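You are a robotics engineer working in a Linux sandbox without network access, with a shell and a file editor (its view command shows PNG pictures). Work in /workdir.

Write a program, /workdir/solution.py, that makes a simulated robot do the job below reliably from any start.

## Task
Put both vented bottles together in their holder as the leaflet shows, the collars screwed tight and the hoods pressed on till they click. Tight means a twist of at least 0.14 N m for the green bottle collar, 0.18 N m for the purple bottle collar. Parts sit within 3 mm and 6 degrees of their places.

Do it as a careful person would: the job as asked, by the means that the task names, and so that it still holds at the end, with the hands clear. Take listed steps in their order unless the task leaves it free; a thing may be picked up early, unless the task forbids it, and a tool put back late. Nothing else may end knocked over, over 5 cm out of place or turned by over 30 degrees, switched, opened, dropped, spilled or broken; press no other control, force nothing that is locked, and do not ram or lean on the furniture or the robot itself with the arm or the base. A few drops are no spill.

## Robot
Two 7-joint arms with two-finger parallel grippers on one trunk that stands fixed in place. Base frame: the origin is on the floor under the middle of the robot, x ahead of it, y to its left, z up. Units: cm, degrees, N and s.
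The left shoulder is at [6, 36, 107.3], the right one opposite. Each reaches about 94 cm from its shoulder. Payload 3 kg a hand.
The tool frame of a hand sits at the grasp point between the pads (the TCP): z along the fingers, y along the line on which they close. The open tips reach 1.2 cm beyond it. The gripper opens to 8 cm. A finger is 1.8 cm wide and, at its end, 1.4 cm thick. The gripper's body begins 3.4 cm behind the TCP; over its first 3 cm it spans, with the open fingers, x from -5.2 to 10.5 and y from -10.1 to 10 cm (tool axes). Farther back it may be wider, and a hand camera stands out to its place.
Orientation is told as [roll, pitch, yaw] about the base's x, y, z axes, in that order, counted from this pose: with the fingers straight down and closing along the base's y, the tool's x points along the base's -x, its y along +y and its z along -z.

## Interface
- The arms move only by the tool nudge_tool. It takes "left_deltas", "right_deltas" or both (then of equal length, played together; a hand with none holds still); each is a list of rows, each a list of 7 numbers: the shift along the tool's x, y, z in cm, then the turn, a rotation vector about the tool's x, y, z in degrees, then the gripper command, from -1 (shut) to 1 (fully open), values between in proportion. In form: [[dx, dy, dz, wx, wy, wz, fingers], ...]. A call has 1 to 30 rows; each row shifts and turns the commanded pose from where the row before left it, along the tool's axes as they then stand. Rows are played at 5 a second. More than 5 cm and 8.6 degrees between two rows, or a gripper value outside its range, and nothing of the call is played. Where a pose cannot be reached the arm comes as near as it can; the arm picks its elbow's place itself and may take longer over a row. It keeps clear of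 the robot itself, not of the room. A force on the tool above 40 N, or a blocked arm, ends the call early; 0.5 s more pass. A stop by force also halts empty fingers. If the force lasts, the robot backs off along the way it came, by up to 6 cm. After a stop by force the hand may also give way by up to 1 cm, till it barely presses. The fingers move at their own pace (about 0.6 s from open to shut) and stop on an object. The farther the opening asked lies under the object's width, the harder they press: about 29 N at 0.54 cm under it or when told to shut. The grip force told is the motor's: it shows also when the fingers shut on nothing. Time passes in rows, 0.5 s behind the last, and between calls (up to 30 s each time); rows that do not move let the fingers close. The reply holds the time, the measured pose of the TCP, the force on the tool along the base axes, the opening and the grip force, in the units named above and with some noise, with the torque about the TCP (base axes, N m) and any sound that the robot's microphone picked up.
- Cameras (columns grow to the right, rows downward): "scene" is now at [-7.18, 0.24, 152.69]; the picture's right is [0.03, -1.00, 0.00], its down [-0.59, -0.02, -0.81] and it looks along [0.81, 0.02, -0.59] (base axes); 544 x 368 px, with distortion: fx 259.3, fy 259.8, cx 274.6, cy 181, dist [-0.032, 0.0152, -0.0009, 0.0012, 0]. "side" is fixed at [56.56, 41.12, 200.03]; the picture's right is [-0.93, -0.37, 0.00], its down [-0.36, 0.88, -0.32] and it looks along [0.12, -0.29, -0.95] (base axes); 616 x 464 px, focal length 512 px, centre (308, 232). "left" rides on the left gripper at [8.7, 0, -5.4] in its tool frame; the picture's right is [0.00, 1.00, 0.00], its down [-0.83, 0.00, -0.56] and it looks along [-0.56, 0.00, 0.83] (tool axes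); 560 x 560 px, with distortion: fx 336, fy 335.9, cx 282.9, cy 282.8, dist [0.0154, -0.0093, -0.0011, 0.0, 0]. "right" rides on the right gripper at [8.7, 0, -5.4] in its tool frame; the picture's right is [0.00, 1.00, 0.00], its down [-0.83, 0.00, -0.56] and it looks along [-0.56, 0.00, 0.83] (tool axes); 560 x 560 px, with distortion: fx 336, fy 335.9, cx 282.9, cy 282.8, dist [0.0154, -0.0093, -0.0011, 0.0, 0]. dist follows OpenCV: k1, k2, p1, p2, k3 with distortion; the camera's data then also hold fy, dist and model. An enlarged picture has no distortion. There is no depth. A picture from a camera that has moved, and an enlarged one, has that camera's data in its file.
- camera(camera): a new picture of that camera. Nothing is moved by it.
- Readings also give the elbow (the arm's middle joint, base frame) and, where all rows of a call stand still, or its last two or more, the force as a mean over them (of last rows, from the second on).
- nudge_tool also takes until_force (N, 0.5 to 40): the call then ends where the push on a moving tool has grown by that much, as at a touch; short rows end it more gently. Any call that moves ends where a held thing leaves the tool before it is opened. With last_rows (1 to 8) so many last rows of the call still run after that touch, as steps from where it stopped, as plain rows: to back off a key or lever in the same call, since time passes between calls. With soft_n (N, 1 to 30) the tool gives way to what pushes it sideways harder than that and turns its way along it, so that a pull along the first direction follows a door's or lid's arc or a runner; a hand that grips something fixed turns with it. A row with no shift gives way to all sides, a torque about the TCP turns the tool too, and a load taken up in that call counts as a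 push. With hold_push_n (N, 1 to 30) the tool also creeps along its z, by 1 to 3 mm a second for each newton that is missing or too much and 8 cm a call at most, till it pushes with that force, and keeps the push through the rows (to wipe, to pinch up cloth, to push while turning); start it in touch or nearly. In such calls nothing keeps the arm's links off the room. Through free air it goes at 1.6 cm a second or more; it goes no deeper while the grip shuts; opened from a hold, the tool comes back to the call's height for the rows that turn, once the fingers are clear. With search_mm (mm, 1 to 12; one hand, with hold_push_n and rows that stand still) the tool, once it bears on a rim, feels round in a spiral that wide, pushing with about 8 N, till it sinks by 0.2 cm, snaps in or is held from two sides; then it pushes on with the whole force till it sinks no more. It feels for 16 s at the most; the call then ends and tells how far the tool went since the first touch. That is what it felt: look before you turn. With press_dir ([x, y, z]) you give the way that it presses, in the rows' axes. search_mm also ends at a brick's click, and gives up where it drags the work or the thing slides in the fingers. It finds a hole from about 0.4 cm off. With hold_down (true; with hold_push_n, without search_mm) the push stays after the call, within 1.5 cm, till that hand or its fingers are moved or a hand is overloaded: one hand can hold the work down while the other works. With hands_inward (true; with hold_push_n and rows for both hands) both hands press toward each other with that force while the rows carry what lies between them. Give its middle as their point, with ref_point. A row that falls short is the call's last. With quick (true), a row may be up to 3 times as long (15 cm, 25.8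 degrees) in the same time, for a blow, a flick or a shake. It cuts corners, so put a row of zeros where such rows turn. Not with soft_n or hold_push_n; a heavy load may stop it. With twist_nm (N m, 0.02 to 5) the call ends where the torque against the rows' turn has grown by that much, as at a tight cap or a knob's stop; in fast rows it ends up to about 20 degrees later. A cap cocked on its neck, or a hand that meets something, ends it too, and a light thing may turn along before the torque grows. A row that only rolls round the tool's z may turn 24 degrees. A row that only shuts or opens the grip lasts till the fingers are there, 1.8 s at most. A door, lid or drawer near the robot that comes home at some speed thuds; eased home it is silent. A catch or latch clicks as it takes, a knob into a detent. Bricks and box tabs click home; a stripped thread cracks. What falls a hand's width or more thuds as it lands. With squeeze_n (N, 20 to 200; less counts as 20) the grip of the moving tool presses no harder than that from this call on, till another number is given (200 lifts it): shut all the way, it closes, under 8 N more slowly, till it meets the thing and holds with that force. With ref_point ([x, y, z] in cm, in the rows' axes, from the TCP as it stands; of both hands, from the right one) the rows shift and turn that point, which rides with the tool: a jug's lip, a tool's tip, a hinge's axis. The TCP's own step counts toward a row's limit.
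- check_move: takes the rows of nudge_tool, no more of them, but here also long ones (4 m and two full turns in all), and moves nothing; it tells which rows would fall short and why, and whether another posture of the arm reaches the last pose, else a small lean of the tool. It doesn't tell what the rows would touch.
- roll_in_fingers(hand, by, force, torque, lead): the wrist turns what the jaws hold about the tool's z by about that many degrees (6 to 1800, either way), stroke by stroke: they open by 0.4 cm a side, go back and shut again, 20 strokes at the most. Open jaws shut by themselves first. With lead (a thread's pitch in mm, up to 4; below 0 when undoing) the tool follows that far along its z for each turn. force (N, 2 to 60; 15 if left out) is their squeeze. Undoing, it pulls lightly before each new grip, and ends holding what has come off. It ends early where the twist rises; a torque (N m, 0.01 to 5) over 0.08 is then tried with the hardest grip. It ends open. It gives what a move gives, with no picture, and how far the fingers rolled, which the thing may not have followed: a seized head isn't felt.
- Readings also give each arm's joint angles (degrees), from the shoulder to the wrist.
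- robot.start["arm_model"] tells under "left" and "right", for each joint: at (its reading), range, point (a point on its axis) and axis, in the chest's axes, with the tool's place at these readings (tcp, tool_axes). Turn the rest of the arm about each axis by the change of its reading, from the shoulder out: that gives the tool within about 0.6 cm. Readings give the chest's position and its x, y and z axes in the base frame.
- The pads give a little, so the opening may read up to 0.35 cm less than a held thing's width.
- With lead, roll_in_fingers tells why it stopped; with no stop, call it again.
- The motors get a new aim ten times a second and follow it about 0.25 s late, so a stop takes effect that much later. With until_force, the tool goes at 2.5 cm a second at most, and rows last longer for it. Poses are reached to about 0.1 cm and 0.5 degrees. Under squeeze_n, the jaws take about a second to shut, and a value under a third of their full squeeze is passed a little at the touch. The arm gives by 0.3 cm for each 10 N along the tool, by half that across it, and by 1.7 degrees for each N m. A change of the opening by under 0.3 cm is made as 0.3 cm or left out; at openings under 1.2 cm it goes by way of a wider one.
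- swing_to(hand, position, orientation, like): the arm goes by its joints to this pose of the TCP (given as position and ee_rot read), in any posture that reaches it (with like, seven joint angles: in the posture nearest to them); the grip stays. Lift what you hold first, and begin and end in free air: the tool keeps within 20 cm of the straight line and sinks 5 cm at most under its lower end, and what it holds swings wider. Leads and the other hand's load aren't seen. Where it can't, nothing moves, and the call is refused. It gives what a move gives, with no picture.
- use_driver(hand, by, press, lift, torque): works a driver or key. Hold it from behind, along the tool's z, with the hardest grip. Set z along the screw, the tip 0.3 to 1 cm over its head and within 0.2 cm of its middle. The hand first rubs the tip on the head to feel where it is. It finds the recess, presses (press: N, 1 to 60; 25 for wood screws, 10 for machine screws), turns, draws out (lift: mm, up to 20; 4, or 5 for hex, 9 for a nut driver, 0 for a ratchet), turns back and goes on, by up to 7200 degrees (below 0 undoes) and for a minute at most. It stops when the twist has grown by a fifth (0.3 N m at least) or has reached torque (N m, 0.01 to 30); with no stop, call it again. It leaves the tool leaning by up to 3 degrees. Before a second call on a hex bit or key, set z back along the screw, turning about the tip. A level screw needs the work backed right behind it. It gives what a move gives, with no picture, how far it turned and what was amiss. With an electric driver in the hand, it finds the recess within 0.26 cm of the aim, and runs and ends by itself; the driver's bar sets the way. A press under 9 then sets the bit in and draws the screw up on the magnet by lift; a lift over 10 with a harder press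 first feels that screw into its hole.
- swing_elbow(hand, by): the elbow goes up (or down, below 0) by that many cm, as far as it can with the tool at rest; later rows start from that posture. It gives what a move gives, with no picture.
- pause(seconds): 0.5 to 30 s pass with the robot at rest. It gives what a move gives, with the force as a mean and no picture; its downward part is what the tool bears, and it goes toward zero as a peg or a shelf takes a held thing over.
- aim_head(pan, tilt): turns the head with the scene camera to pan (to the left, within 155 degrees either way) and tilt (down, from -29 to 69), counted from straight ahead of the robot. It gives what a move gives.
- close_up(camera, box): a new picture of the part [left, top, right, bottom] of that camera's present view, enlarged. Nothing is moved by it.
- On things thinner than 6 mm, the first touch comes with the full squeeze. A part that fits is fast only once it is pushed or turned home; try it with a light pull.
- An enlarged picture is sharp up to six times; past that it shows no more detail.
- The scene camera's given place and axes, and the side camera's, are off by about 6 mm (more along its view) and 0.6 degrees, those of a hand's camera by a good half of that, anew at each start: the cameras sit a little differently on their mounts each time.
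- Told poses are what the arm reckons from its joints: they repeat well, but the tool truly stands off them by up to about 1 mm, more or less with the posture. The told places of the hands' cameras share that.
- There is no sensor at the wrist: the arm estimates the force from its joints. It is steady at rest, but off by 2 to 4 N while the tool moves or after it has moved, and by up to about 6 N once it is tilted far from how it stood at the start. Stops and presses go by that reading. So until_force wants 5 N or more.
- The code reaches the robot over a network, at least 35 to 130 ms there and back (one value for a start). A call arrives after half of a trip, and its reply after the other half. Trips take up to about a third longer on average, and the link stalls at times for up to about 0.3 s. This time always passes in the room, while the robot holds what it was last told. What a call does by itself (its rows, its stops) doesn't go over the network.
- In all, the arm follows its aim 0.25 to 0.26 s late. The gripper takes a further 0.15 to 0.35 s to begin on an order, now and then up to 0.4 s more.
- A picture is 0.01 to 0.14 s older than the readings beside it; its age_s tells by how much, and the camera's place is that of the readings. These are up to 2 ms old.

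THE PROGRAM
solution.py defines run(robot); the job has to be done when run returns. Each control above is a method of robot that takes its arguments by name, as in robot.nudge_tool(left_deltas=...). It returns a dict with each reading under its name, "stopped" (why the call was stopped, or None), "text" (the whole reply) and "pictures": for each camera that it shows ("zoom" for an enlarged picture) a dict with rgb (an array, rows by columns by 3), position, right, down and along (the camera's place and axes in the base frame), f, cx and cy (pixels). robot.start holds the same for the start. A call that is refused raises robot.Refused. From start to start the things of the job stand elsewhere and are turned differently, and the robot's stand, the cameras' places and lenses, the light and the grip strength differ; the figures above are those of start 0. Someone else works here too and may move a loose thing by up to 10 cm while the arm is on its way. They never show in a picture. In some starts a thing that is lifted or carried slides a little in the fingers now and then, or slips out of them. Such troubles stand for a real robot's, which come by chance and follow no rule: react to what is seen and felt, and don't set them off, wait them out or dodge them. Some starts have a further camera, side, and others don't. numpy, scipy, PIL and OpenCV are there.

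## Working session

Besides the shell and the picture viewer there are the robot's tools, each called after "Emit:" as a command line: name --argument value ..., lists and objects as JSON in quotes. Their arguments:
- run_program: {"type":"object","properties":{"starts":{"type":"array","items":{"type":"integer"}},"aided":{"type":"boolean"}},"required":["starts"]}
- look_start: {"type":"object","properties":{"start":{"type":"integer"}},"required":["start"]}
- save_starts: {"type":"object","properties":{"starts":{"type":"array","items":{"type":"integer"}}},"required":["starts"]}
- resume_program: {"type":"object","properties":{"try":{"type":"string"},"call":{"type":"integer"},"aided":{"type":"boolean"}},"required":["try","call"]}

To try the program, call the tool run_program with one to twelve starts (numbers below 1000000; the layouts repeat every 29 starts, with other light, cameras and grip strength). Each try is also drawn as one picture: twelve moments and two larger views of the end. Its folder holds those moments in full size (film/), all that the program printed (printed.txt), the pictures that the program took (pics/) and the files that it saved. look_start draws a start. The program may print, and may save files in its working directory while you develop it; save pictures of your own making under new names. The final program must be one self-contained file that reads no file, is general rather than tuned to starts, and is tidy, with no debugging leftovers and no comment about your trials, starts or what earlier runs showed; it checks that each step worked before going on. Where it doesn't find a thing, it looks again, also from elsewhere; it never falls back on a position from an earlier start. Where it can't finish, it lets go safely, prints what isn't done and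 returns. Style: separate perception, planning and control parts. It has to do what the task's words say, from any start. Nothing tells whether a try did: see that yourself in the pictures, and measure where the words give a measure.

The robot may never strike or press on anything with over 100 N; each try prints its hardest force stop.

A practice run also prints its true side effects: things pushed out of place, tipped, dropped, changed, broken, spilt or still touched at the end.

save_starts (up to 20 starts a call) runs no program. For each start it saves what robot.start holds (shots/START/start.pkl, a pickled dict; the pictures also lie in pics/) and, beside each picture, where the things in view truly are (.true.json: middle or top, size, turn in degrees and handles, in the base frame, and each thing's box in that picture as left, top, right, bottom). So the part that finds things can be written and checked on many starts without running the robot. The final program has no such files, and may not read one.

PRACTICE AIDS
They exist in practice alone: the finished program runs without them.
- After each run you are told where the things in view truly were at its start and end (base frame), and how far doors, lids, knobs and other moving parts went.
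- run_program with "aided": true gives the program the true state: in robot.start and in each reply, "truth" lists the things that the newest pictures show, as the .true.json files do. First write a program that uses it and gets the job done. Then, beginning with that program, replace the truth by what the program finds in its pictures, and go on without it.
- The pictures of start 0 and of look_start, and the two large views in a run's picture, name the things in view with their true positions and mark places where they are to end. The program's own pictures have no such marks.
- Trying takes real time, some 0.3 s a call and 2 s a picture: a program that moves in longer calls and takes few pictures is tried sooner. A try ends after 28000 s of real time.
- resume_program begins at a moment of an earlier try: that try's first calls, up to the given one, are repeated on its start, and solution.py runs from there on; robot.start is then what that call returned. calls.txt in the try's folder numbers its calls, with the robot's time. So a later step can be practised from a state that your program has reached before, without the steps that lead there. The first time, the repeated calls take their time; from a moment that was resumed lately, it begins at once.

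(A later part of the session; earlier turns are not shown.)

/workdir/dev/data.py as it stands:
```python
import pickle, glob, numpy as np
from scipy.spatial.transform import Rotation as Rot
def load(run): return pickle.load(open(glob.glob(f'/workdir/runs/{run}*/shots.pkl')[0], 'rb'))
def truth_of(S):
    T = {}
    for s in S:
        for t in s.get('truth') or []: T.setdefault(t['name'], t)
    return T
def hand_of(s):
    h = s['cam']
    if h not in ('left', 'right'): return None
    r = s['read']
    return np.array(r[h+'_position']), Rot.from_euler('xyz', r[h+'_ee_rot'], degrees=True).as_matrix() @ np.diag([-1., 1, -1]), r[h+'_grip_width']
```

```bash
cd /workdir; cat src/e_act.py
```

```text
# ----------------------------------------------------------------------------
# Control
# ----------------------------------------------------------------------------

THREAD = 700


class Arm:
    """One arm with its gripper and camera."""

    def __init__(self, robot, side):
        self.robot, self.side = robot, side
        self.sign = 1 if side == "left" else -1
        self.readings = robot.start
        self.mount = Mount(robot.start["pictures"][side])
        chest = np.array(robot.start["chest axes"], float).T
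        self.shoulder = np.array(robot.start["chest position"]) + chest @ robot.start["arm_model"][side]["point"][0]
        self.fingers = 1.0
        self.load = None
        self.heard = False

    def reading(self, name):
        return np.array(self.readings[f"{self.side}_{name}"], float)

    @property
    def pose(self):
        axes = Rotation.from_euler("xyz", self.reading("ee_rot"), degrees=True).as_matrix() @ FINGERS_DOWN
        return Body(None, self.reading("position"), axes)

    @property
    def opening(self):
        return float(self.reading("grip_width"))

    def play(self, rows, **options):
        """Plays rows of shift and turn with the fingers as they are; returns why it stopped, if it did."""
        before = self.pose
        rows = [[*map(float, row), self.fingers] for row in rows]
        self.readings = self.robot.nudge_tool(**{f"{self.side}_deltas": rows}, **options)
        if self.load is not None:
            self.load.body = self.load.body.carried(before, self.pose)
        self.heard = "heard: snap" in self.readings["text"]
        if "out of reach" in self.readings["text"]:
            raise Trouble("a pose was out of reach")
        return self.readings["stopped"]

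    def move(self, *poses, step=4.0, **options):
        """Goes through the poses in straight lines; returns why it stopped, if it did."""
        rows, now = [], self.pose
        for pose in poses:
            turn = Rotation.from_matrix(now.axes.T @ pose.axes).as_rotvec()
            count = int(max(np.linalg.norm(pose.place - now.place) / step, np.degrees(np.linalg.norm(turn)) / 8)) + 1
            for i in range(count):
                axes = now.axes @ turned(turn * i / count)
                rows.append([*((pose.place - now.place) @ axes / count), *np.degrees(turn / count)])
            now = pose
        for first in range(0, len(rows), 30):
            stopped = self.play(rows[first:first + 30], **options)
            if stopped:
                return stopped
        return None

    def go(self, *poses, within=0.3, **options):
        """Goes through the poses and ends within this distance of the last."""
        goal = poses[-1]
        for _ in range(5):
            stopped = self.move(*poses, **options)
            self.check_load()
            if stopped and "held thing" not in stopped:
                raise Trouble(f"the {self.side} hand met something")
            now = self.pose
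            askew = Rotation.from_matrix(now.axes.T @ goal.axes).magnitude()
            if max(np.linalg.norm(now.place - goal.place), 8 * askew) < within:
                return
            poses = [raised_to(goal, now.place[2]), goal] if stopped else [goal]
        if np.linalg.norm(now.place - goal.place) > within + 0.3:
            raise Trouble(f"the {self.side} hand does not get there")

    def rest(self):
        self.play(np.zeros((2, 6)))

    def holds(self, part):
        return self.reading("gripper_force") > 0.9 and 0.5 * part.width < self.opening < part.width + 0.4

    def check_load(self):
        part = self.load
        if part is not None and not self.holds(part):
            self.rest()
            if not self.holds(part):
                self.load = None
                raise Lost(f"the {part.name} slipped out of the fingers")

    def open_to(self, width, **options):
        self.fingers = float(np.clip(width / 4 - 1, -1, 1))
        self.play(np.zeros((1, 6)), **options)

    def look(self):
        picture = self.robot.camera(camera=self.side)["pictures"][self.side]
        return View(picture, self.mount, (self.pose, self.opening))


class Job:
    """Carries out the leaflet's steps."""

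    def __init__(self, robot):
        self.world = World()
        self.planner = Planner(self.world)
        self.arms = [Arm(robot, "left"), Arm(robot, "right")]
        self.working = None

    # Getting about

    def travel_height(self, arm):
        """The tool's height at which it and its load pass over everything."""
        if arm.load is None:
            return self.world.top() + 2.8
        hangs = max(arm.pose.place[2] - arm.load.body.place[2], 1.3)
        return self.world.top(arm.load.body) + 2.0 + hangs

    def travel(self, arm, pose, **options):
        """Goes up, over and down to a pose, once the other arm has made way."""
        if self.working not in (None, arm):
            other, self.working = self.working, None
            self.park(other)
        self.working = arm
        height = self.travel_height(arm)
        arm.go(raised_to(arm.pose, height), raised_to(pose, height), **options)

    def park(self, arm):
        self.travel(arm, Body(None, [48, 38 * arm.sign, self.world.counter + 27], attitude(0, 15)), within=1.0)
        self.working = None

    def look_from(self, arm, target, yaw, lean, distance):
        pose = self.planner.viewpoint(arm, np.array(target, float), yaw, lean, distance, self.travel_height(arm))
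        self.travel(arm, pose, within=0.2)
        return arm.look()

    # Finding things

    def survey(self):
        """Finds the parts, racks and holder, and how each hand's camera sits."""
        world = self.world
        for arm in self.arms:
            views = [self.look_from(arm, (73, 24 * arm.sign, world.counter + 5), 0, 0, 34)]
            found = self.find_loose(views)
            marks = [part.body for part in found if part.kind in ("teat", "collar", "hood")]
            if len(marks) < 2:
                continue
            middle = np.mean([body.place for body in marks], 0) + 4 * UP
            for yaw, lean in ((-55, 5), (-15, 28), (45, 15), (10, -12)):
                views.append(self.look_from(arm, middle, yaw * arm.sign, lean, 31))
            world.counter += calibrate(marks, views, world.bodies(*marks)).moved[-1]
            self.find_loose(views)
            for kit in world.kits:
                if kit.vent in found or kit.rack is None and kit.vent.body is not None:
                    world.find_rack(kit, views)
            world.find_holder(views)

    def find_loose(self, views):
        """Notes the loose parts that the views show well and that lie on their side; returns them."""
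        found = []
        for part in sorted(self.world.parts, key=lambda part: part.kind in ("bottle", "vent")):
            body, quality = self.world.find_standing(part, views)
            if quality > GOOD and body.place[1] * views[0].place[1] > 0:
                part.body = body
                found.append(part)
        return found

    def search(self, arm, near, found):
        """Looks at a place and then all over the counter till found(view) holds."""
        z = self.world.counter + 4
        spots = [(*near[:2], z)] + [(75, y * arm.sign, z) for y in (8, 30)]
        for spot in spots:
            for yaw, lean in ((-20, 5), (25, 10)):
                if found(self.look_from(arm, spot, yaw * arm.sign, lean, 32)):
                    return True
        return False

    def find_part(self, arm, part):
        def found(view):
            body, quality = self.world.find_standing(part, [view])
            if quality > GOOD:
                part.body = body
            return quality > GOOD

        near = np.array([73, 20 * arm.sign]) if part.body is None else part.body.place
        part.body = None
        if not self.search(arm, near, found):
            raise Trouble(f"the {part.name} is not to be found")

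    def find_holder(self, arm):
        near = np.array([75, 0]) if self.world.holder is None else self.world.holder.place
        if not self.search(arm, near, lambda view: self.world.find_holder([view])):
            raise Trouble("the holder is not to be found")

    # Taking and setting down

    def take(self, part):
        """Grips a part where it stands and lifts it; returns the arm."""
        world = self.world
        arm, pose = self.planner.pick(self.arms, part)
        back = -0.4 * max(self.travel_height(arm) - pose.place[2] - 8, 0) * unit(-pose.axes[:, 0] * [1, 1, 0])
        arm.fingers = min((part.width + ROOM) / 4 - 1, 1)
        self.travel(arm, shifted(pose, back), within=0.2)
        over = part.shape.height - part.hold + 2.5
        for lift in (over, 0.0, 0.0):
            old = part.body
            if not world.see_again(part, arm.look()):
                raise Trouble(f"the {part.name} has been moved")
            pose = tool_at(part.body.at(part.hold), pose.axes)
            if np.linalg.norm(part.body.place - old.place) > 0.5:
                raise Trouble(f"the {part.name} has shifted")
            if np.linalg.norm(arm.pose.place - pose.place) < 0.12:
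                break
            goal = shifted(pose, lift * UP)
            arm.go(raised_to(goal, arm.pose.place[2]), goal, within=0.1, step=2.0, until_force=10)
        self.grip(arm, part)
        part.body = Body(part.held_shape, part.body.place, part.body.axes)
        arm.load = part
        arm.go(shifted(arm.pose, (part.clear + 0.8 if part.kind == "vent" else 2.0) * UP), step=1.5)
        return arm

    def grip(self, arm, part):
        if part.kind == "teat":
            arm.open_to(part.width - 0.33, squeeze_n=200)
            arm.rest()
        else:
            arm.open_to(0, squeeze_n=60 if part.kind == "collar" else 25)
        if not arm.holds(part):
            raise Trouble(f"the fingers did not shut on the {part.name}")

    def let_go(self, arm, part):
        arm.load = None
        arm.open_to(part.width + ROOM)
        part.body = part.body.reshaped(part.shape)

    def see_seat(self, part, view):
        if part.kind == "bottle":
            return self.world.see_holder(view)
        return self.world.see_stack(part.kit, view)

    def lower(self, arm, pose):
        """Goes straight down to a pose and a little past it till the load bears; returns how far short it ends."""
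        for force in (6, 9):
            stopped = arm.move(shifted(pose, -0.25 * UP), step=0.3, until_force=force)
            short = arm.pose.place[2] - pose.place[2]
            if not stopped or short < 0.3:
                break
        return short

    def set_in(self, arm, part):
        """Carries a held part over its place, lines it up by sight and sets it in."""
        world, planner = self.world, self.planner
        hover = (part.clear + 1.0) * UP
        pose = None
        for _ in range(7):
            if pose is None:
                pose = planner.put(arm, part, world.seat(part), world.stack(part.kit))
                self.travel(arm, shifted(pose, hover), within=0.2)
            view = arm.look()
            if not world.see_held(part, view):
                raise Trouble(f"the {part.name} does not show in the hand")
            if not self.see_seat(part, view):
                self.find_holder(arm)
                pose = None
                continue
            pose = planner.bring(arm.pose, part, world.seat(part), pose.axes)
            goal = shifted(pose, hover)
            if np.linalg.norm(arm.pose.place - goal.place) > 0.5:
                arm.go(raised_to(goal, arm.pose.place[2]), goal, within=0.1, step=2.0)
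                continue
            near = shifted(pose, min(part.clear + 0.4, 3.3 if part.kind == "bottle" else 1.7) * UP)
            arm.go(raised_to(near, arm.pose.place[2]), within=0.1)
            short = np.inf if arm.move(near, step=1.0, until_force=8) else self.lower(arm, pose)
            print("   short %.2f" % short, arm.reading("wrist_force"))
            if short < 0.4:
                return
            arm.go(goal, within=0.1, step=1.5)
        raise Trouble(f"the {part.name} does not go in")

    def place(self, part):
        """Takes a part, sets it in its place and sees that it sits there."""
        arm = self.take(part)
        self.set_in(arm, part)
        if part.kind == "hood":
            self.press_home(arm, part)
        self.let_go(arm, part)
        arm.go(shifted(arm.pose, 3.0 * UP), within=0.2, step=2.0)
        aside, high, tilt = self.world.see_seated(part, arm.look())
        print("   seated", part.name, "aside %.2f high %.2f tilt %.1f" % (aside, high, tilt))
        part.placed = aside < 0.4 and abs(high) < 0.3 and tilt < 6
        if not part.placed:
            raise Trouble(f"the {part.name} does not sit in its place")

    # Screwing and pressing

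    def stroke(self, arm, collar, angle, rate, push=None, **options):
        """Turns a gripped collar clockwise about its axis at this many degrees a row."""
        pose = arm.pose
        down = -UP @ pose.axes
        count = max(int(np.ceil(angle / rate)), 1)
        if push:
            options.update(hold_push_n=push, press_dir=down.tolist())
        rows = [[0, 0, 0, *(down * angle / count)]] * count
        return arm.play(rows, ref_point=pose.local(collar.body.at(collar.hold)).tolist(), **options)

    def regrip(self, arm, collar, axes):
        """Opens, winds back round the collar to these axes, lines up by sight and shuts; returns its height."""
        arm.open_to(collar.width + ROOM)
        arm.go(tool_at(collar.body.at(collar.hold), axes), within=0.25, step=2.0, until_force=12)
        aside, high, tilt = self.world.see_seated(collar, arm.look())
        print("   collar aside %.2f high %.2f tilt %.1f" % (aside, high, tilt))
        if not np.isfinite(aside):
            raise Trouble(f"the {collar.name} is not where it was")
        arm.go(tool_at(collar.body.at(collar.hold), axes), within=0.1)
        self.grip(arm, collar)
        return high

    def ease(self, arm, height):
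        """Takes the push off what the hand grips."""
        arm.move(Body(None, [*arm.pose.place[:2], height], arm.pose.axes), step=0.3)

    def screw(self, collar):
        """Runs a collar down its thread, stroke by stroke, and tightens it."""
        kit = collar.kit
        arm, lean, yaw, angle = self.planner.sweep(self.arms, collar)
        print("sweep", arm.side, lean, yaw, angle)
        axes = attitude(yaw, lean)
        arm.fingers = (collar.width + ROOM) / 4 - 1
        self.travel(arm, tool_at(collar.body.at(collar.hold), axes))
        for _ in range(int(np.ceil(THREAD / angle))):
            self.regrip(arm, collar, axes)
            self.stroke(arm, collar, angle, 7, push=8)
        for push in (28, 30, 32, 34):
            self.regrip(arm, collar, axes)
            self.stroke(arm, collar, 0, 1, push=push)
            for _ in range(3):
                if arm.reading("wrist_force")[2] < push - 4:
                    self.stroke(arm, collar, 0, 1, push=push)
            before = arm.reading("ft_torque")
            stopped = self.stroke(arm, collar, min(angle, 60), 2, twist_nm=kit.tight + 0.08)
            print("   tighten", push, before, arm.reading("ft_torque"), arm.reading("wrist_force"), stopped)
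            if stopped and "torque" in stopped or stopped and "twist" in stopped:
                kit.screwed = True
                break
        arm.open_to(collar.width + ROOM)
        arm.go(shifted(arm.pose, 3.0 * UP), within=0.2, step=2.0)
        aside, high, tilt = self.world.see_seated(collar, arm.look())
        print("   collar aside %.2f high %.2f tilt %.1f" % (aside, high, tilt))
        kit.screwed = True

    def press_home(self, arm, hood):
        """Presses a held hood down till it clicks."""
        start = arm.pose
        for _ in range(8):
            arm.move(shifted(arm.pose, -0.25 * UP), step=0.1)
            print("   press", arm.pose.place[2] - start.place[2], arm.reading("wrist_force"), arm.heard, arm.opening)
            if arm.heard or arm.reading("wrist_force")[2] > 30:
                break
        self.ease(arm, start.place[2])

    # The whole job

    def next_step(self):
        """The first of the leaflet's steps that is not done, and its part."""
        for parts in zip(*(kit.parts for kit in self.world.kits)):
            for part in parts:
                if not part.placed:
                    return self.place, part
                if part.kind == "collar" and not part.kit.screwed:
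                    return self.screw, part
        return None

    def recover(self, part):
        arm = self.working
        if arm.load is not None:
            raise Trouble("still holding")
        arm.open_to(max(part.width + ROOM, arm.opening))
        self.travel(arm, arm.pose)
        if not part.placed:
            self.find_part(arm, part)

    def run(self):
        self.survey()
        troubles = 0
        while (step := self.next_step()) and troubles < 6:
            action, part = step
            try:
                action(part)
            except Trouble as trouble:
                print("Trouble:", trouble)
                troubles += 1
                self.recover(part)
        self.park(self.working)


def run(robot):
    try:
        Job(robot).run()
    except Trouble as trouble:
        print("Not done:", trouble)
```

```bash
cd /workdir; cat dev/tail.py dev/mk.sh dev/ed.py dev/rp.py dev/x4.py; ls dev runs shots 2>/dev/null | head -120
```

```text
# ---- development harness ----
import pickle, time, traceback
np.set_printoptions(precision=2, suppress=True, linewidth=170)
TRUE_NAMES = {'green bottle': 'tall vented bottle', 'green vent': 'wide vent tube', 'green teat': 'wide latex teat', 'green collar': 'green bottle collar', 'green hood': 'green teat hood',
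              'purple bottle': 'short vented bottle', 'purple vent': 'narrow vent tube', 'purple teat': 'narrow latex teat', 'purple collar': 'purple bottle collar', 'purple hood': 'purple teat hood'}
DEV = dict(truth={}, n=0, log=open('trace.txt', 'w'), pics=0, job=None, states={})
def trace(*a): print(*a, file=DEV['log'], flush=True)
class Spy:
    def __init__(s, robot): s.r = robot; s.start = robot.start; s.Refused = robot.Refused; s.note(robot.start)
    def note(s, r):
        job = DEV['job']; held = [TRUE_NAMES[a.load.name] for a in job.arms if a.load] if job else []
        for t in r.get('truth') or []:
            old = DEV['truth'].get(t['name']); DEV['truth'][t['name']] = t
            if old and 'tilt' in t and t['name'] != 'carrot chunk' and t['name'] not in held + DEV.get('held', []) and (np.linalg.norm(np.subtract(old['centre'], t['centre'])) > 0.9 or abs(old.get('tilt', 0)-t['tilt']) > 8):
                print('   TRUTH %d %s %s -> %s tilt %g yaw %g->%g' % (DEV['n'], t['name'], old['centre'], t['centre'], t['tilt'], old.get('yaw', 0), t.get('yaw', 0)))
        if r.get('truth'): DEV['held'] = held
    def __getattr__(s, name):
        def call(**k):
            DEV['n'] += 1
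            r = getattr(s.r, name)(**k); s.note(r)
            if name == 'nudge_tool':
                h = 'left' if 'left_deltas' in k else 'right'
                notes = [l[:140] for l in r['text'].split('\n') if l and not l.startswith(('left_', 'right_', 'time_s', 'chest', 'head', 'left joints', 'right joints', 'stopped', 'stops so far'))]
                trace(DEV['n'], h[0], len(k[h+'_deltas']), {a: b for a, b in k.items() if a[-6:] != 'deltas' and a not in ('press_dir', 'ref_point')} or '', r[h+'_position'], np.round(r[h+'_ee_rot']), 'F', r[h+'_wrist_force'], 'Tz', r[h+'_ft_torque'][2], 'w', r[h+'_grip_width'], r[h+'_gripper_force'], 'STOP '+r['stopped'][:90] if r['stopped'] else '', *notes)
            else: trace(DEV['n'], name, k)
            return r
        return call
def true_err(name, body):
    t = DEV['truth'].get(TRUE_NAMES.get(name, name))
    if t is None or body is None: return ''
    hgt = max(t['size']) if 'vent' in name or 'bottle' in name[-6:] else t['size'][2]
    return 'err %s tilt %.1f/%g' % (body.at(body.shape.height/2) - t['centre'], body.tilt, t['tilt'])
_best_fit = best_fit
_refit = refit
def refit(*a, **k):
    b, q = _refit(*a, **k); DEV['q'] = q; return b, q
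def best_fit(guesses, views, *a, **k):
    b, q = _best_fit(guesses, views, *a, **k); DEV['q'] = q; return b, q
def spy_on(cls, name, show):
    f = getattr(cls, name)
    def g(*a, **k):
        t = time.process_time(); r = f(*a, **k); trace('    ', name, show(r, *a), 'q %.2f' % DEV.get('q', 0), '%.1fs' % (time.process_time()-t)); return r
    setattr(cls, name, g)
for n in ('see_again', 'see_held'): spy_on(World, n, lambda r, w, p, *a: '%s %s %s' % (p.name, r, true_err(p.name, p.body)))
spy_on(World, 'see_stack', lambda r, w, k, *a: '%s %s' % (r, true_err(k.bottle.name, k.bottle.body)))
for n in ('see_holder', 'find_holder'): spy_on(World, n, lambda r, w, *a: '%s %s' % (r, true_err('twin bottle holder', w.holder)))
spy_on(World, 'find_standing', lambda r, w, p, *a: '%s %.2f %s' % (p.name, r[1], true_err(p.name, r[0]) if r[1] > 0.3 else ''))
def yaws(p):
    T = DEV['truth']; return 'yaw %g bottle %g z %s' % (T[TRUE_NAMES[p.name]]['yaw'], T[TRUE_NAMES[p.kit.bottle.name]]['yaw'], T[TRUE_NAMES[p.name]]['foot_top_z'][0]) if TRUE_NAMES[p.name] in T else ''
spy_on(World, 'see_seated', lambda r, w, p, *a: '%s %s %s %s' % (p.name, np.array(r), true_err(p.name, p.body), yaws(p)))
_look = Arm.look
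def look(self):
    v = _look(self); job = DEV['job']; DEV['pics'] += 1
    DEV['states'][DEV['n']] = dict(side=self.side, rgb=cv2.imencode('.png', v.rgb)[1], cam=dict(position=v.told_place, right=v.told_axes[:,0], down=v.told_axes[:,1], along=v.told_axes[:,2], f=v.focal[0], fy=v.focal[1], cx=v.centre[0]+PIXEL_ORIGIN, cy=v.centre[1]+PIXEL_ORIGIN, dist=v.dist),
        hand=(v.hand[0].place, v.hand[0].axes, v.hand[1]), truth=dict(DEV['truth']), state=snapshot(job))
    return v
Arm.look = look
def snapshot(job):
    w = job.world; f = lambda b: None if b is None else (b.place.copy(), b.axes.copy())
    return dict(counter=w.counter, holder=f(w.holder), racks=[f(k.rack) for k in w.kits], parts=[(f(p.body), p.placed, p.body is not None and p.body.shape is not p.shape, p.seat) for p in w.parts],
                arms=[(a.mount.offset.copy(), a.mount.white.copy(), a.fingers, a.load and w.parts.index(a.load)) for a in job.arms])
_init = Job.__init__
def init(self, robot): _init(self, robot); DEV['job'] = self
Job.__init__ = init
_print = print
def print(*a, **k):
    if 'file' not in k: _print('#', *a, file=DEV['log'], flush=True)
    if 'file' in k or not str(a[0]).startswith('  ') or 'TRUTH' in str(a[0]): _print(*a, **k)
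_run = run
def run(robot):
    t = time.time()
    try: _run(Spy(robot))
    finally:
        pickle.dump(DEV['states'], open('looks.pkl', 'wb')); _print('calls', DEV['n'], 'pics', DEV['pics'], 'real %.0f cpu %.0f' % (time.time()-t, time.process_time()))
#!/bin/bash
cd /workdir; cat src/[a-e]_*.py > solution.py
[ "$1" = final ] || cat dev/tail.py $@ >> solution.py
python -m py_compile solution.py && wc -l solution.py
A, B, C, D, E, T = 'src/a_head.py', 'src/b_model.py', 'src/c_see.py', 'src/d_plan.py', 'src/e_act.py', 'dev/tail.py'
def sub(f, a, b, n=1):
    s = open(f).read(); assert s.count(a) >= 1, (f, a); open(f, 'w').write(s.replace(a, b) if n == 0 else s.replace(a, b, n))
def span(f, a, b, new):
    s = open(f).read(); i = s.index(a); j = len(s) if b is None else s.index(b, i + 1); open(f, 'w').write(s[:i] + new + s[j:])
exec(open('/workdir/dev/lib.py').read())
TRUE_NAMES = {'green bottle': 'tall vented bottle', 'green vent': 'wide vent tube', 'green teat': 'wide latex teat', 'green collar': 'green bottle collar', 'green hood': 'green teat hood',
              'purple bottle': 'short vented bottle', 'purple vent': 'narrow vent tube', 'purple teat': 'narrow latex teat', 'purple collar': 'purple bottle collar', 'purple hood': 'purple teat hood'}
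_c = {}
def looks(run):
    if run not in _c: _c[run] = pickle.load(open(glob.glob(f'/workdir/runs/{run}*/looks.pkl')[0], 'rb'))
    return _c[run]
def restore(run, n):
    L = looks(run)[n]; st = L['state']; w = World(); w.counter = st['counter']
    f = lambda sh, b: None if b is None else Body(sh, *b)
    w.holder = f(HOLDER, st['holder'])
    for k, r in zip(w.kits, st['racks']): k.rack = f(k.rack_shape, r)
    for p, (b, placed, held, seat) in zip(w.parts, st['parts']): p.body = f(p.held_shape if held else p.shape, b); p.placed = placed; p.seat = seat
    pic = dict(L['cam'], rgb=cv2.imdecode(L['rgb'], 1)); m = Mount(pic); a = st['arms'][L['side'] == 'right']; m.offset, m.white = a[0].copy(), a[1]
    v = View(pic, m, (Body(None, *L['hand'][:2]), L['hand'][2])); v.load = None if a[3] is None else w.parts[a[3]]; v.truth = L['truth']
    return w, v, {p.name: p for p in w.parts}
def err(v, p):
    t = v.truth[TRUE_NAMES[p.name]]; return '%s err %s tilt %.1f/%g' % (p.name, p.body.at(p.shape.height/2)-t['centre'], p.body.tilt, t['tilt'])
def pic(w, v, bodies=None, k=1.5, found=False):
    O = [Outline(b, v, w.bodies(b)) for b in (w.bodies() if bodies is None else bodies)]
    return draw(v, O, k)
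if __name__ == '__main__' and len(sys.argv) > 2 and sys.argv[0].endswith('rp.py'):
    ims = []
    for n in sys.argv[3:]:
        w, v, P = restore(sys.argv[1], int(n)); im = pic(w, v); cv2.putText(im, n, (5, 30), 0, 1, (255, 0, 0), 2); ims.append(im)
    save(ims, min(len(ims), 3 if int(sys.argv[2]) > 450 else 4), int(sys.argv[2]))

def run(robot):
    robot = Spy(robot); col = 'purple'
    class A(Arm):
        def __init__(s, side): s.robot, s.side, s.readings, s.fingers, s.load = robot, side, robot.start, 0.4, None
    arm, hold = A('right'), A('left'); robot.camera(camera='right'); hold.readings = arm.readings = robot.nudge_tool(right_deltas=[[0]*6+[0.4]])
    job = Job.__new__(Job)
    def rel():
        T = DEV['truth']; c, b = T[TRUE_NAMES[col+' collar']]['yaw'], T[TRUE_NAMES[col+' bottle']]['yaw']
        return '%g/%g' % ((c-b) % 360, b)
    c = np.array(DEV['truth'][TRUE_NAMES[col+' collar']]['centre'])
    arm.go(Body(None, [c[0], c[1], 103.35], attitude(70, 0)), within=0.1)
    arm.open_to(0, squeeze_n=60)
    arm.go(Body(None, [c[0], c[1], 107.5], attitude(70, 0)), Body(None, [62, -4, 112], attitude(70, 0)), Body(None, [58, -4, 122], attitude(70, 0)), within=0.1)
    robot.camera(camera='right')
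    b = np.array(DEV['truth'][TRUE_NAMES[col+' bottle']]['centre']); _print(b, rel())
    hold.fingers = 1; ax = attitude(-60, 90)
    hold.go(Body(None, b + [0, 0, -2] - 9*ax[:, 2], ax))
    hold.go(tool_at(b + [0, 0, -2], ax), within=0.1, step=1.5)
    hold.open_to(0, squeeze_n=60); _print('hold', hold.opening, hold.reading('gripper_force'))
    robot.camera(camera='right'); arm.rest()
    class Col: hold = 0; body = Body(None, arm.pose.place)
    def series(tag, n, angle, push=None):
        _print('\n' + tag, end=': ')
        for k in range(n):
            if angle > 0: job.stroke(arm, Col, angle, 1.5, push=push)
            else: arm.play([[0,0,0,0,0,angle/2]]*2)
            hold.readings = arm.readings
            _print('%.0f %s F%.0f %.2f %.2f' % (arm.reading('ee_rot')[2], rel(), arm.reading('wrist_force')[2], arm.reading('ft_torque')[2], hold.reading('ft_torque')[2]), 'HEARD' if 'heard' in arm.readings['text'] else '', end='| ')
    series('undo', 8, -3)
    series('redo', 12, 3)
    series('push6', 8, 3, 6)
    series('push14', 8, 3, 14)
dev:
base.py
data.py
e1.py
e10.py
e11.py
e12.py
e2.py
e3.py
e4.py
e5.py
e6.py
e7.py
e8.py
e9.py
ed.py
lib.py
mk.sh
out
p.sh
rect.py
rp.py
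sheet.py
t1.py
t10.py
t11.py
t2.py
t3.py
t4.py
t5.py
t6.py
t7.py
t8.py
t9.py
tail.py
x1.py
x2.py
x3.py
x4.py

runs:
002_start0
003_start0
004_start1
005_start1
006_start1
007_start1
008_start1
009_start1
010_start1
011_start1
012_start1
013_start1
014_start1
015_start1
016_start1
017_start2
017_start3
017_start4
017_start5
017_start6
017_start7
018_start2
019_start0
019_start3
020_start3
021_start0
021_start3
021_start4
022_start0
022_start4
022_start5
023_start0
024_start5
025_start5
026_start5
027_start5

shots:
0
1
10
11
12
13
14
2
3
4
5
6
7
8
9
```

```bash
cd /workdir; ls runs/022_start5 | head; ls runs/022_start5/film | head -20; cat runs/022_start5/printed.txt | head -40; cat dev/lib.py; grep -n "" runs/022_start5/trace.txt | sed -n 300,420p | cut -c1-220
```

```text
calls.txt
film
film.png
looks.pkl
pics
printed.txt
solution.py
trace.txt
00_0s.png
01_39s.png
02_62s.png
03_88s.png
04_112s.png
05_146s.png
06_199s.png
07_258s.png
08_320s.png
09_402s.png
10_497s.png
11_598s.png
sweep right 15 100 70
sweep left 15 25 90
calls 405 pics 92 real 954 cpu 32
import sys, glob, os
sys.path.insert(0, '/workdir/dev')
from data import *
for f in sorted(glob.glob('/workdir/src/[a-d]_*.py')): exec(compile(open(f).read(), f, 'exec'))
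np.set_printoptions(precision=2, suppress=True, linewidth=170)
def draw(view, outlines, k=2, box=None):
    im = cv2.resize(view.rgb, None, fx=k, fy=k, interpolation=cv2.INTER_CUBIC)
    for o in outlines:
        for p, b, w in zip(o.pixels(), o.border, o.weights):
            cv2.circle(im, tuple(np.round(((p+0.5)*k-0.5)*8).astype(int)), 8, (255, 0, 0) if b else (255, 255, 0), -1, cv2.LINE_AA, 3)
    cs, _ = cv2.findContours(cv2.resize(view.blind, None, fx=k, fy=k, interpolation=0), cv2.RETR_LIST, cv2.CHAIN_APPROX_SIMPLE)
    cv2.drawContours(im, cs, -1, (0, 255, 255), 1)
    if box is not None: im = im[int(box[1]*k):int(box[3]*k), int(box[0]*k):int(box[2]*k)]
    return im[::-1, ::-1].copy() if view.hand is not None else im
def save(ims, n, size=None, name='s'):
    from sheet import sheet
    cv2.imwrite(f'/workdir/dev/out/{name}.png', sheet(ims, n, size)[:, :, ::-1])
NAMES = {'left': dict(bottle='tall vented bottle', vent='wide vent tube', teat='wide latex teat', collar='green bottle collar', hood='green teat hood', rack='tall bottle rack'),
         'right': dict(bottle='short vented bottle', vent='narrow vent tube', teat='narrow latex teat', collar='purple bottle collar', hood='purple teat hood', rack='short bottle rack')}
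def true_body(shape, t):
    return Body(shape, [*t['centre'][:2], t['foot_top_z'][0]], yawed(t['yaw']))
300:     see_stack True err [-0.01  0.09 -0.07] tilt 0.2/0 q 0.82 0.0s
301:     see_seated purple collar [ 0.   -0.08  0.06] err [-0.    0.07 -0.1 ] tilt 0.2/0 yaw -173 bottle -63 z 101.5 q 0.54 0.3s
302:#    collar aside 0.00 high -0.08 tilt 0.1
303:177 r 1  [74.26, -2.53, 103.49] [  0. -15. 100.] F [-0.7, -1.0, -0.3] Tz -0.11 w 5.51 0.1 
304:178 r 1 {'squeeze_n': 60} [74.29, -2.51, 103.49] [  0. -15. 100.] F [-2.0, -1.9, 0.2] Tz -0.11 w 4.32 31.1 
305:179 r 10 {'hold_push_n': 8} [74.24, -2.36, 103.38] [ -0. -15.  30.] F [1.0, -2.3, 7.3] Tz 0.1 w 4.3 30.3 
306:180 r 1  [74.24, -2.37, 103.39] [ -0. -15.  30.] F [1.0, -2.1, -2.1] Tz 0.08 w 5.5 0.1 
307:181 r 9 {'until_force': 12} [74.25, -2.64, 102.9] [  0. -15. 100.] F [0.2, -2.1, 1.8] Tz 0.0 w 5.5 0.1 
308:182 r 1 {'until_force': 12} [74.29, -2.45, 103.51] [  0. -15. 100.] F [-1.0, -1.1, -1.0] Tz -0.07 w 5.5 0.2 
309:183 camera {'camera': 'right'}
310:     see_stack True err [-0.03  0.09 -0.08] tilt 0.2/0 q 0.82 0.0s
311:     see_seated purple collar [ 0.   -0.14  0.01] err [-0.03  0.08 -0.17] tilt 0.2/0 yaw 119 bottle -63 z 101.5 q 0.53 0.3s
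312:#    collar aside 0.00 high -0.14 tilt 0.0
313:184 r 1  [74.4, -2.46, 103.41] [  0. -15. 100.] F [-0.7, -1.2, 0.1] Tz -0.05 w 5.5 0.0 
314:185 r 1  [74.2, -2.6, 103.38] [  0. -15. 100.] F [-0.2, -1.8, 0.4] Tz -0.05 w 5.5 0.1 
315:186 r 1  [74.32, -2.44, 103.4] [  0. -15. 100.] F [-0.1, -2.1, 0.0] Tz 0.0 w 5.5 0.0 
316:187 r 1 {'squeeze_n': 60} [74.31, -2.45, 103.49] [  0. -15. 100.] F [0.0, -2.0, 0.2] Tz -0.06 w 4.3 31.2 
317:188 r 10 {'hold_push_n': 8} [74.34, -2.42, 103.39] [  0. -16.  30.] F [-0.9, -3.5, 7.5] Tz 0.06 w 4.3 31.4 
318:189 r 1  [74.33, -2.43, 103.4] [  0. -16.  30.] F [-0.7, -2.1, -2.1] Tz 0.04 w 5.5 0.1 
319:190 r 9 {'until_force': 12} [74.27, -2.54, 102.91] [  0. -15. 100.] F [-1.3, -1.4, 4.2] Tz -0.04 w 5.5 0.0 
320:191 r 1 {'until_force': 12} [74.27, -2.52, 103.31] [  0. -15. 100.] F [-1.5, -1.1, -0.9] Tz -0.07 w 5.5 0.1 
321:192 camera {'camera': 'right'}
322:     see_stack True err [ 0.01  0.05 -0.09] tilt 0.1/0 q 0.84 0.0s
323:     see_seated purple collar [ 0.01 -0.18  0.07] err [ 0.02  0.03 -0.12] tilt 0.2/0 yaw 50 bottle -64 z 101.4 q 0.57 0.2s
324:#    collar aside 0.01 high -0.18 tilt 0.1
325:193 r 1  [74.24, -2.39, 103.35] [ -0. -15. 100.] F [-1.0, -1.1, -0.5] Tz -0.05 w 5.5 0.1 
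326:194 r 1  [74.36, -2.48, 103.34] [ -0. -15. 100.] F [-0.6, -0.1, -0.8] Tz 0.01 w 5.5 0.0 
327:195 r 1 {'squeeze_n': 60} [74.35, -2.51, 103.45] [  0. -15. 100.] F [-0.4, -0.8, -1.4] Tz -0.03 w 4.3 31.4 
328:196 r 10 {'hold_push_n': 8} [74.24, -2.39, 103.36] [ -0. -16.  30.] F [-1.1, -1.2, 8.0] Tz 0.07 w 4.3 30.9 
329:197 r 1  [74.26, -2.4, 103.38] [  0. -16.  30.] F [-0.5, -1.2, -0.6] Tz 0.06 w 5.5 0.1 
330:198 r 9 {'until_force': 12} [74.28, -2.49, 102.85] [  1. -15. 100.] F [-1.0, -1.1, 0.7] Tz -0.03 w 5.5 0.1 
331:199 r 1 {'until_force': 12} [74.37, -2.38, 103.23] [  0. -15. 100.] F [-1.3, -0.6, -2.5] Tz -0.09 w 5.5 0.1 
332:200 camera {'camera': 'right'}
333:     see_stack True err [ 0.02  0.01 -0.09] tilt 0.1/0 q 0.83 0.0s
334:     see_seated purple collar [ 0.01 -0.24  0.09] err [ 0.02  0.   -0.19] tilt 0.1/0 yaw -17 bottle -63 z 101.4 q 0.57 0.3s
335:#    collar aside 0.01 high -0.24 tilt 0.1
336:201 r 1  [74.36, -2.56, 103.33] [  0. -15. 100.] F [-0.4, -0.4, -1.9] Tz 0.02 w 5.5 0.1 
337:202 r 1 {'squeeze_n': 60} [74.31, -2.55, 103.35] [ -0. -15. 100.] F [1.3, 0.7, -2.4] Tz -0.02 w 4.3 31.1 
338:203 r 10 {'hold_push_n': 8} [74.18, -2.38, 103.28] [ -0. -16.  30.] F [0.6, -1.3, 6.2] Tz 0.09 w 4.3 31.0 
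339:204 r 1  [74.15, -2.37, 103.29] [ -0. -16.  30.] F [0.3, -1.1, -0.6] Tz 0.04 w 5.49 0.0 
340:205 r 9 {'until_force': 12} [74.34, -2.49, 102.83] [  0. -15. 100.] F [-2.0, -0.7, 0.6] Tz -0.1 w 5.49 0.0 
341:206 r 1 {'until_force': 12} [74.39, -2.54, 103.22] [  0. -15. 100.] F [-1.6, 0.1, -2.2] Tz -0.21 w 5.49 0.2 
342:207 camera {'camera': 'right'}
343:     see_stack True err [-0.06  0.1  -0.08] tilt 0.1/0 q 0.84 0.0s
344:     see_seated purple collar [ 0.02 -0.29  0.05] err [-0.04  0.07 -0.12] tilt 0.1/0 yaw -81 bottle -59 z 101.3 q 0.57 0.2s
345:#    collar aside 0.02 high -0.29 tilt 0.0
346:208 r 1  [74.28, -2.52, 103.25] [  0. -15. 100.] F [-1.9, 0.5, -2.2] Tz -0.17 w 5.49 0.0 
347:209 r 1 {'squeeze_n': 60} [74.25, -2.5, 103.26] [ -0. -15. 100.] F [-2.6, 1.0, -1.9] Tz -0.2 w 4.32 31.5 
348:210 r 10 {'hold_push_n': 8} [74.23, -2.37, 103.16] [ -0. -15.  30.] F [-0.7, -1.7, 7.7] Tz 0.09 w 4.32 30.7 
349:211 r 1  [74.22, -2.39, 103.17] [ -0. -15.  30.] F [-0.7, -1.8, -1.3] Tz 0.09 w 5.51 0.0 
350:212 r 9 {'until_force': 12} [74.24, -2.51, 102.81] [  0. -15. 100.] F [-0.3, -1.7, 2.6] Tz -0.13 w 5.51 0.0 
351:213 r 1 {'until_force': 12} [74.27, -2.53, 103.13] [  0. -15. 100.] F [-0.2, -1.5, -0.9] Tz -0.13 w 5.51 0.0 
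352:214 camera {'camera': 'right'}
353:     see_stack True err [-0.02  0.07 -0.1 ] tilt 0.1/0 q 0.83 0.0s
354:     see_seated purple collar [ 0.02 -0.35  0.06] err [-0.01  0.04 -0.2 ] tilt 0.1/0 yaw -149 bottle -60 z 101.3 q 0.58 0.2s
355:#    collar aside 0.02 high -0.35 tilt 0.1
356:215 r 1  [74.29, -2.56, 103.18] [ -0. -15. 100.] F [-1.1, -2.0, 0.1] Tz -0.11 w 5.51 0.0 
357:216 r 1 {'squeeze_n': 60} [74.28, -2.51, 103.22] [ -0. -15. 100.] F [-0.9, -2.0, 0.2] Tz -0.11 w 4.32 30.9 
358:217 r 10 {'hold_push_n': 8} [74.29, -2.45, 103.14] [  0. -15.  30.] F [0.9, -2.0, 7.6] Tz 0.06 w 4.32 31.7 
359:218 r 1  [74.28, -2.5, 103.15] [  0. -15.  30.] F [0.6, -1.6, -0.8] Tz 0.11 w 5.51 0.0 
360:219 r 9 {'until_force': 12} [74.26, -2.47, 102.75] [  0. -15. 100.] F [-2.3, -2.6, 3.5] Tz -0.17 w 5.51 0.1 
361:220 r 1 {'until_force': 12} [74.32, -2.57, 103.01] [  0. -15. 100.] F [-1.8, -1.2, -0.1] Tz -0.14 w 5.51 0.1 
362:221 camera {'camera': 'right'}
363:     see_stack True err [ 0.01  0.09 -0.08] tilt 0.1/0 q 0.85 0.0s
364:     see_seated purple collar [ 0.02 -0.41  0.02] err [ 0.02  0.06 -0.14] tilt 0.1/0 yaw 142 bottle -61 z 101.2 q 0.55 0.3s
365:#    collar aside 0.02 high -0.41 tilt 0.0
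366:222 r 1  [74.27, -2.55, 103.18] [  0. -15. 100.] F [-2.2, -1.5, 0.0] Tz -0.15 w 5.51 0.1 
367:223 r 1 {'squeeze_n': 60} [74.28, -2.52, 103.21] [  0. -15. 100.] F [-1.9, -1.3, -0.3] Tz -0.13 w 4.32 31.3 
368:224 r 10 {'hold_push_n': 8} [74.28, -2.41, 103.12] [ -0. -16.  30.] F [0.5, -2.4, 9.7] Tz 0.11 w 4.32 30.9 
369:225 r 1  [74.23, -2.41, 103.13] [ -0. -16.  30.] F [-0.3, -1.2, -0.5] Tz 0.09 w 5.5 0.0 
370:226 r 9 {'until_force': 12} [74.35, -2.55, 102.76] [  0. -15. 100.] F [-1.5, -1.0, 3.1] Tz -0.03 w 5.5 0.0 
371:227 r 1 {'until_force': 12} [74.32, -2.46, 102.95] [  0. -15. 100.] F [-1.6, -1.7, 0.8] Tz -0.09 w 5.5 0.0 
372:228 camera {'camera': 'right'}
373:     see_stack True err [-0.03  0.09 -0.15] tilt 0.8/1 q 0.84 0.0s
374:     see_seated purple collar [ 0.01 -0.48  0.3 ] err [-0.06  0.03 -0.18] tilt 1.1/1 yaw 73 bottle -62 z 101.1 q 0.58 0.3s
375:#    collar aside 0.01 high -0.48 tilt 0.3
376:229 r 1  [74.5, -2.35, 103.11] [  0. -15. 100.] F [-0.9, -1.4, 0.6] Tz -0.02 w 5.5 0.2 
377:230 r 1 {'squeeze_n': 60} [74.46, -2.37, 103.12] [  0. -15. 100.] F [-0.9, -1.1, 0.2] Tz 0.01 w 4.3 31.5 
378:231 r 10 {'hold_push_n': 8} [74.42, -2.28, 103.06] [  0. -15.  30.] F [-3.2, -0.9, 9.8] Tz 0.02 w 4.3 30.6 
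379:232 r 1  [74.41, -2.38, 103.08] [  0. -15.  30.] F [-0.4, -0.3, -1.3] Tz -0.04 w 5.5 0.0 
380:233 r 9 {'until_force': 12} [74.37, -2.24, 102.72] [  0. -15. 100.] F [0.4, -0.6, 3.8] Tz 0.03 w 5.5 0.1 
381:234 r 1 {'until_force': 12} [74.49, -2.3, 102.93] [  0. -15. 100.] F [0.6, 0.1, 0.3] Tz 0.0 w 5.5 0.1 
382:235 camera {'camera': 'right'}
383:     see_stack True err [ 0.01  0.06 -0.17] tilt 1.1/1 q 0.84 0.0s
384:     see_seated purple collar [ 0.02 -0.49  0.05] err [-0.   -0.02 -0.11] tilt 1.1/1 yaw 8 bottle -78 z 101.1 q 0.53 0.2s
385:#    collar aside 0.02 high -0.49 tilt 0.1
386:236 r 1  [74.5, -2.4, 103.06] [ -0. -15. 100.] F [-0.3, -0.7, -0.2] Tz 0.0 w 5.5 0.1 
387:237 r 1 {'squeeze_n': 60} [74.51, -2.4, 103.09] [  0. -15. 100.] F [0.3, -1.3, -1.0] Tz 0.03 w 4.32 31.0 
388:238 r 10 {'hold_push_n': 8} [74.5, -2.29, 103.05] [  0. -16.  30.] F [-1.4, -0.6, 7.8] Tz 0.08 w 4.32 30.6 
389:239 r 1  [74.52, -2.31, 103.09] [  0. -16.  30.] F [-0.2, -0.1, -1.1] Tz 0.05 w 5.51 0.0 
390:240 r 9 {'until_force': 12} [74.44, -2.47, 102.6] [  0. -15. 100.] F [-1.3, -0.8, 2.2] Tz -0.05 w 5.51 0.1 
391:241 r 1 {'until_force': 12} [74.55, -2.29, 102.88] [  0. -15. 100.] F [-0.4, -0.1, -1.3] Tz -0.05 w 5.51 0.0 
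392:242 camera {'camera': 'right'}
393:     see_stack True err [-0.03  0.02 -0.18] tilt 0.9/1 q 0.84 0.0s
394:     see_seated purple collar [ 0.03 -0.48  0.15] err [ 0.02  0.06 -0.1 ] tilt 0.8/1 yaw -53 bottle -137 z 101.1 q 0.55 0.2s
395:#    collar aside 0.03 high -0.48 tilt 0.2
396:243 r 1  [74.55, -2.45, 103.11] [  0. -15. 100.] F [0.6, 0.2, -2.1] Tz -0.08 w 5.51 0.0 
397:244 r 1 {'squeeze_n': 60} [74.55, -2.47, 103.12] [  0. -15. 100.] F [0.6, 0.5, -1.7] Tz -0.1 w 4.29 31.0 
398:245 r 1 {'hold_push_n': 28} [74.53, -2.46, 103.06] [ -0. -15. 100.] F [-0.8, -0.2, 6.4] Tz -0.13 w 4.29 31.2 
399:246 r 1 {'hold_push_n': 28} [74.51, -2.45, 103.02] [ -0. -15. 100.] F [-1.9, -0.9, 17.3] Tz -0.11 w 4.3 31.1 
400:247 r 1 {'hold_push_n': 28} [74.53, -2.42, 102.9] [ -0. -15. 100.] F [-2.4, -1.6, 21.3] Tz -0.1 w 4.32 31.0 
401:248 r 1 {'hold_push_n': 28} [74.51, -2.42, 102.79] [ -0. -15. 100.] F [-5.2, -3.1, 27.2] Tz -0.05 w 4.3 30.8 
402:249 r 30 {'twist_nm': 0.26} [74.53, -2.35, 102.59] [ -1. -15.  76.] F [-0.2, 1.1, 1.1] Tz -0.01 w 4.28 31.0 STOP stopped in row 14 (right hand): the torque grew by the amount asked; the commanded pose is
403:#    tighten 28 [-0.05  0.21 -0.05] [-0.12 -0.03 -0.01] [-0.2  1.1  1.1] stopped in row 14 (right hand): the torque grew by the amount asked; the commanded pose is now the measured one
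404:250 r 1  [74.62, -2.34, 102.66] [ -1. -15.  76.] F [-0.4, 1.0, 3.6] Tz -0.03 w 5.49 0.1 
405:251 r 2  [74.59, -2.3, 105.57] [ -0. -15.  76.] F [-0.3, 0.7, -0.2] Tz -0.05 w 5.49 0.1 
406:252 camera {'camera': 'right'}
407:     see_stack True err [-0.03  0.09 -0.21] tilt 0.9/0 q 0.77 0.0s
408:     see_seated purple collar [ 0.11 -0.38  1.03] err [-0.01  0.03 -0.13] tilt 0.1/0 yaw -71 bottle -146 z 101.1 q 0.55 0.2s
409:#    collar aside 0.11 high -0.38 tilt 1.0
410:253 r 14  [48.08, -38.18, 117.82] [  0. -16.   0.] F [0.0, -1.2, -1.5] Tz 0.06 w 5.49 0.1 
411:254 l 10  [72.06, 16.78, 112.49] [  0. -15.  45.] F [-0.7, 0.2, 0.4] Tz -0.13 w 6.45 0.1 
412:255 camera {'camera': 'left'}
413:     see_again green collar True err [-0.08  0.05 -0.05] tilt 0.3/0 q 0.87 0.0s
414:256 l 12 {'until_force': 10} [75.12, 19.83, 96.3] [  0. -15.  45.] F [-2.5, 0.6, 2.0] Tz 0.0 w 6.45 0.1 
415:257 camera {'camera': 'left'}
416:     see_again green collar True err [-0.03  0.09 -0.06] tilt 0.1/0 q 0.85 0.1s
417:258 l 3 {'until_force': 10} [75.13, 19.76, 93.49] [  0. -15.  45.] F [-2.4, -0.4, 0.2] Tz 0.04 w 6.45 0.1 
418:259 camera {'camera': 'left'}
419:     see_again green collar True err [-0.06  0.11 -0.05] tilt 0.1/0 q 0.65 0.1s
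420:260 l 1 {'squeeze_n': 60} [75.13, 19.78, 93.49] [  0. -15.  45.] F [-2.2, -0.3, 0.2] Tz 0.05 w 5.3 31.1 
```

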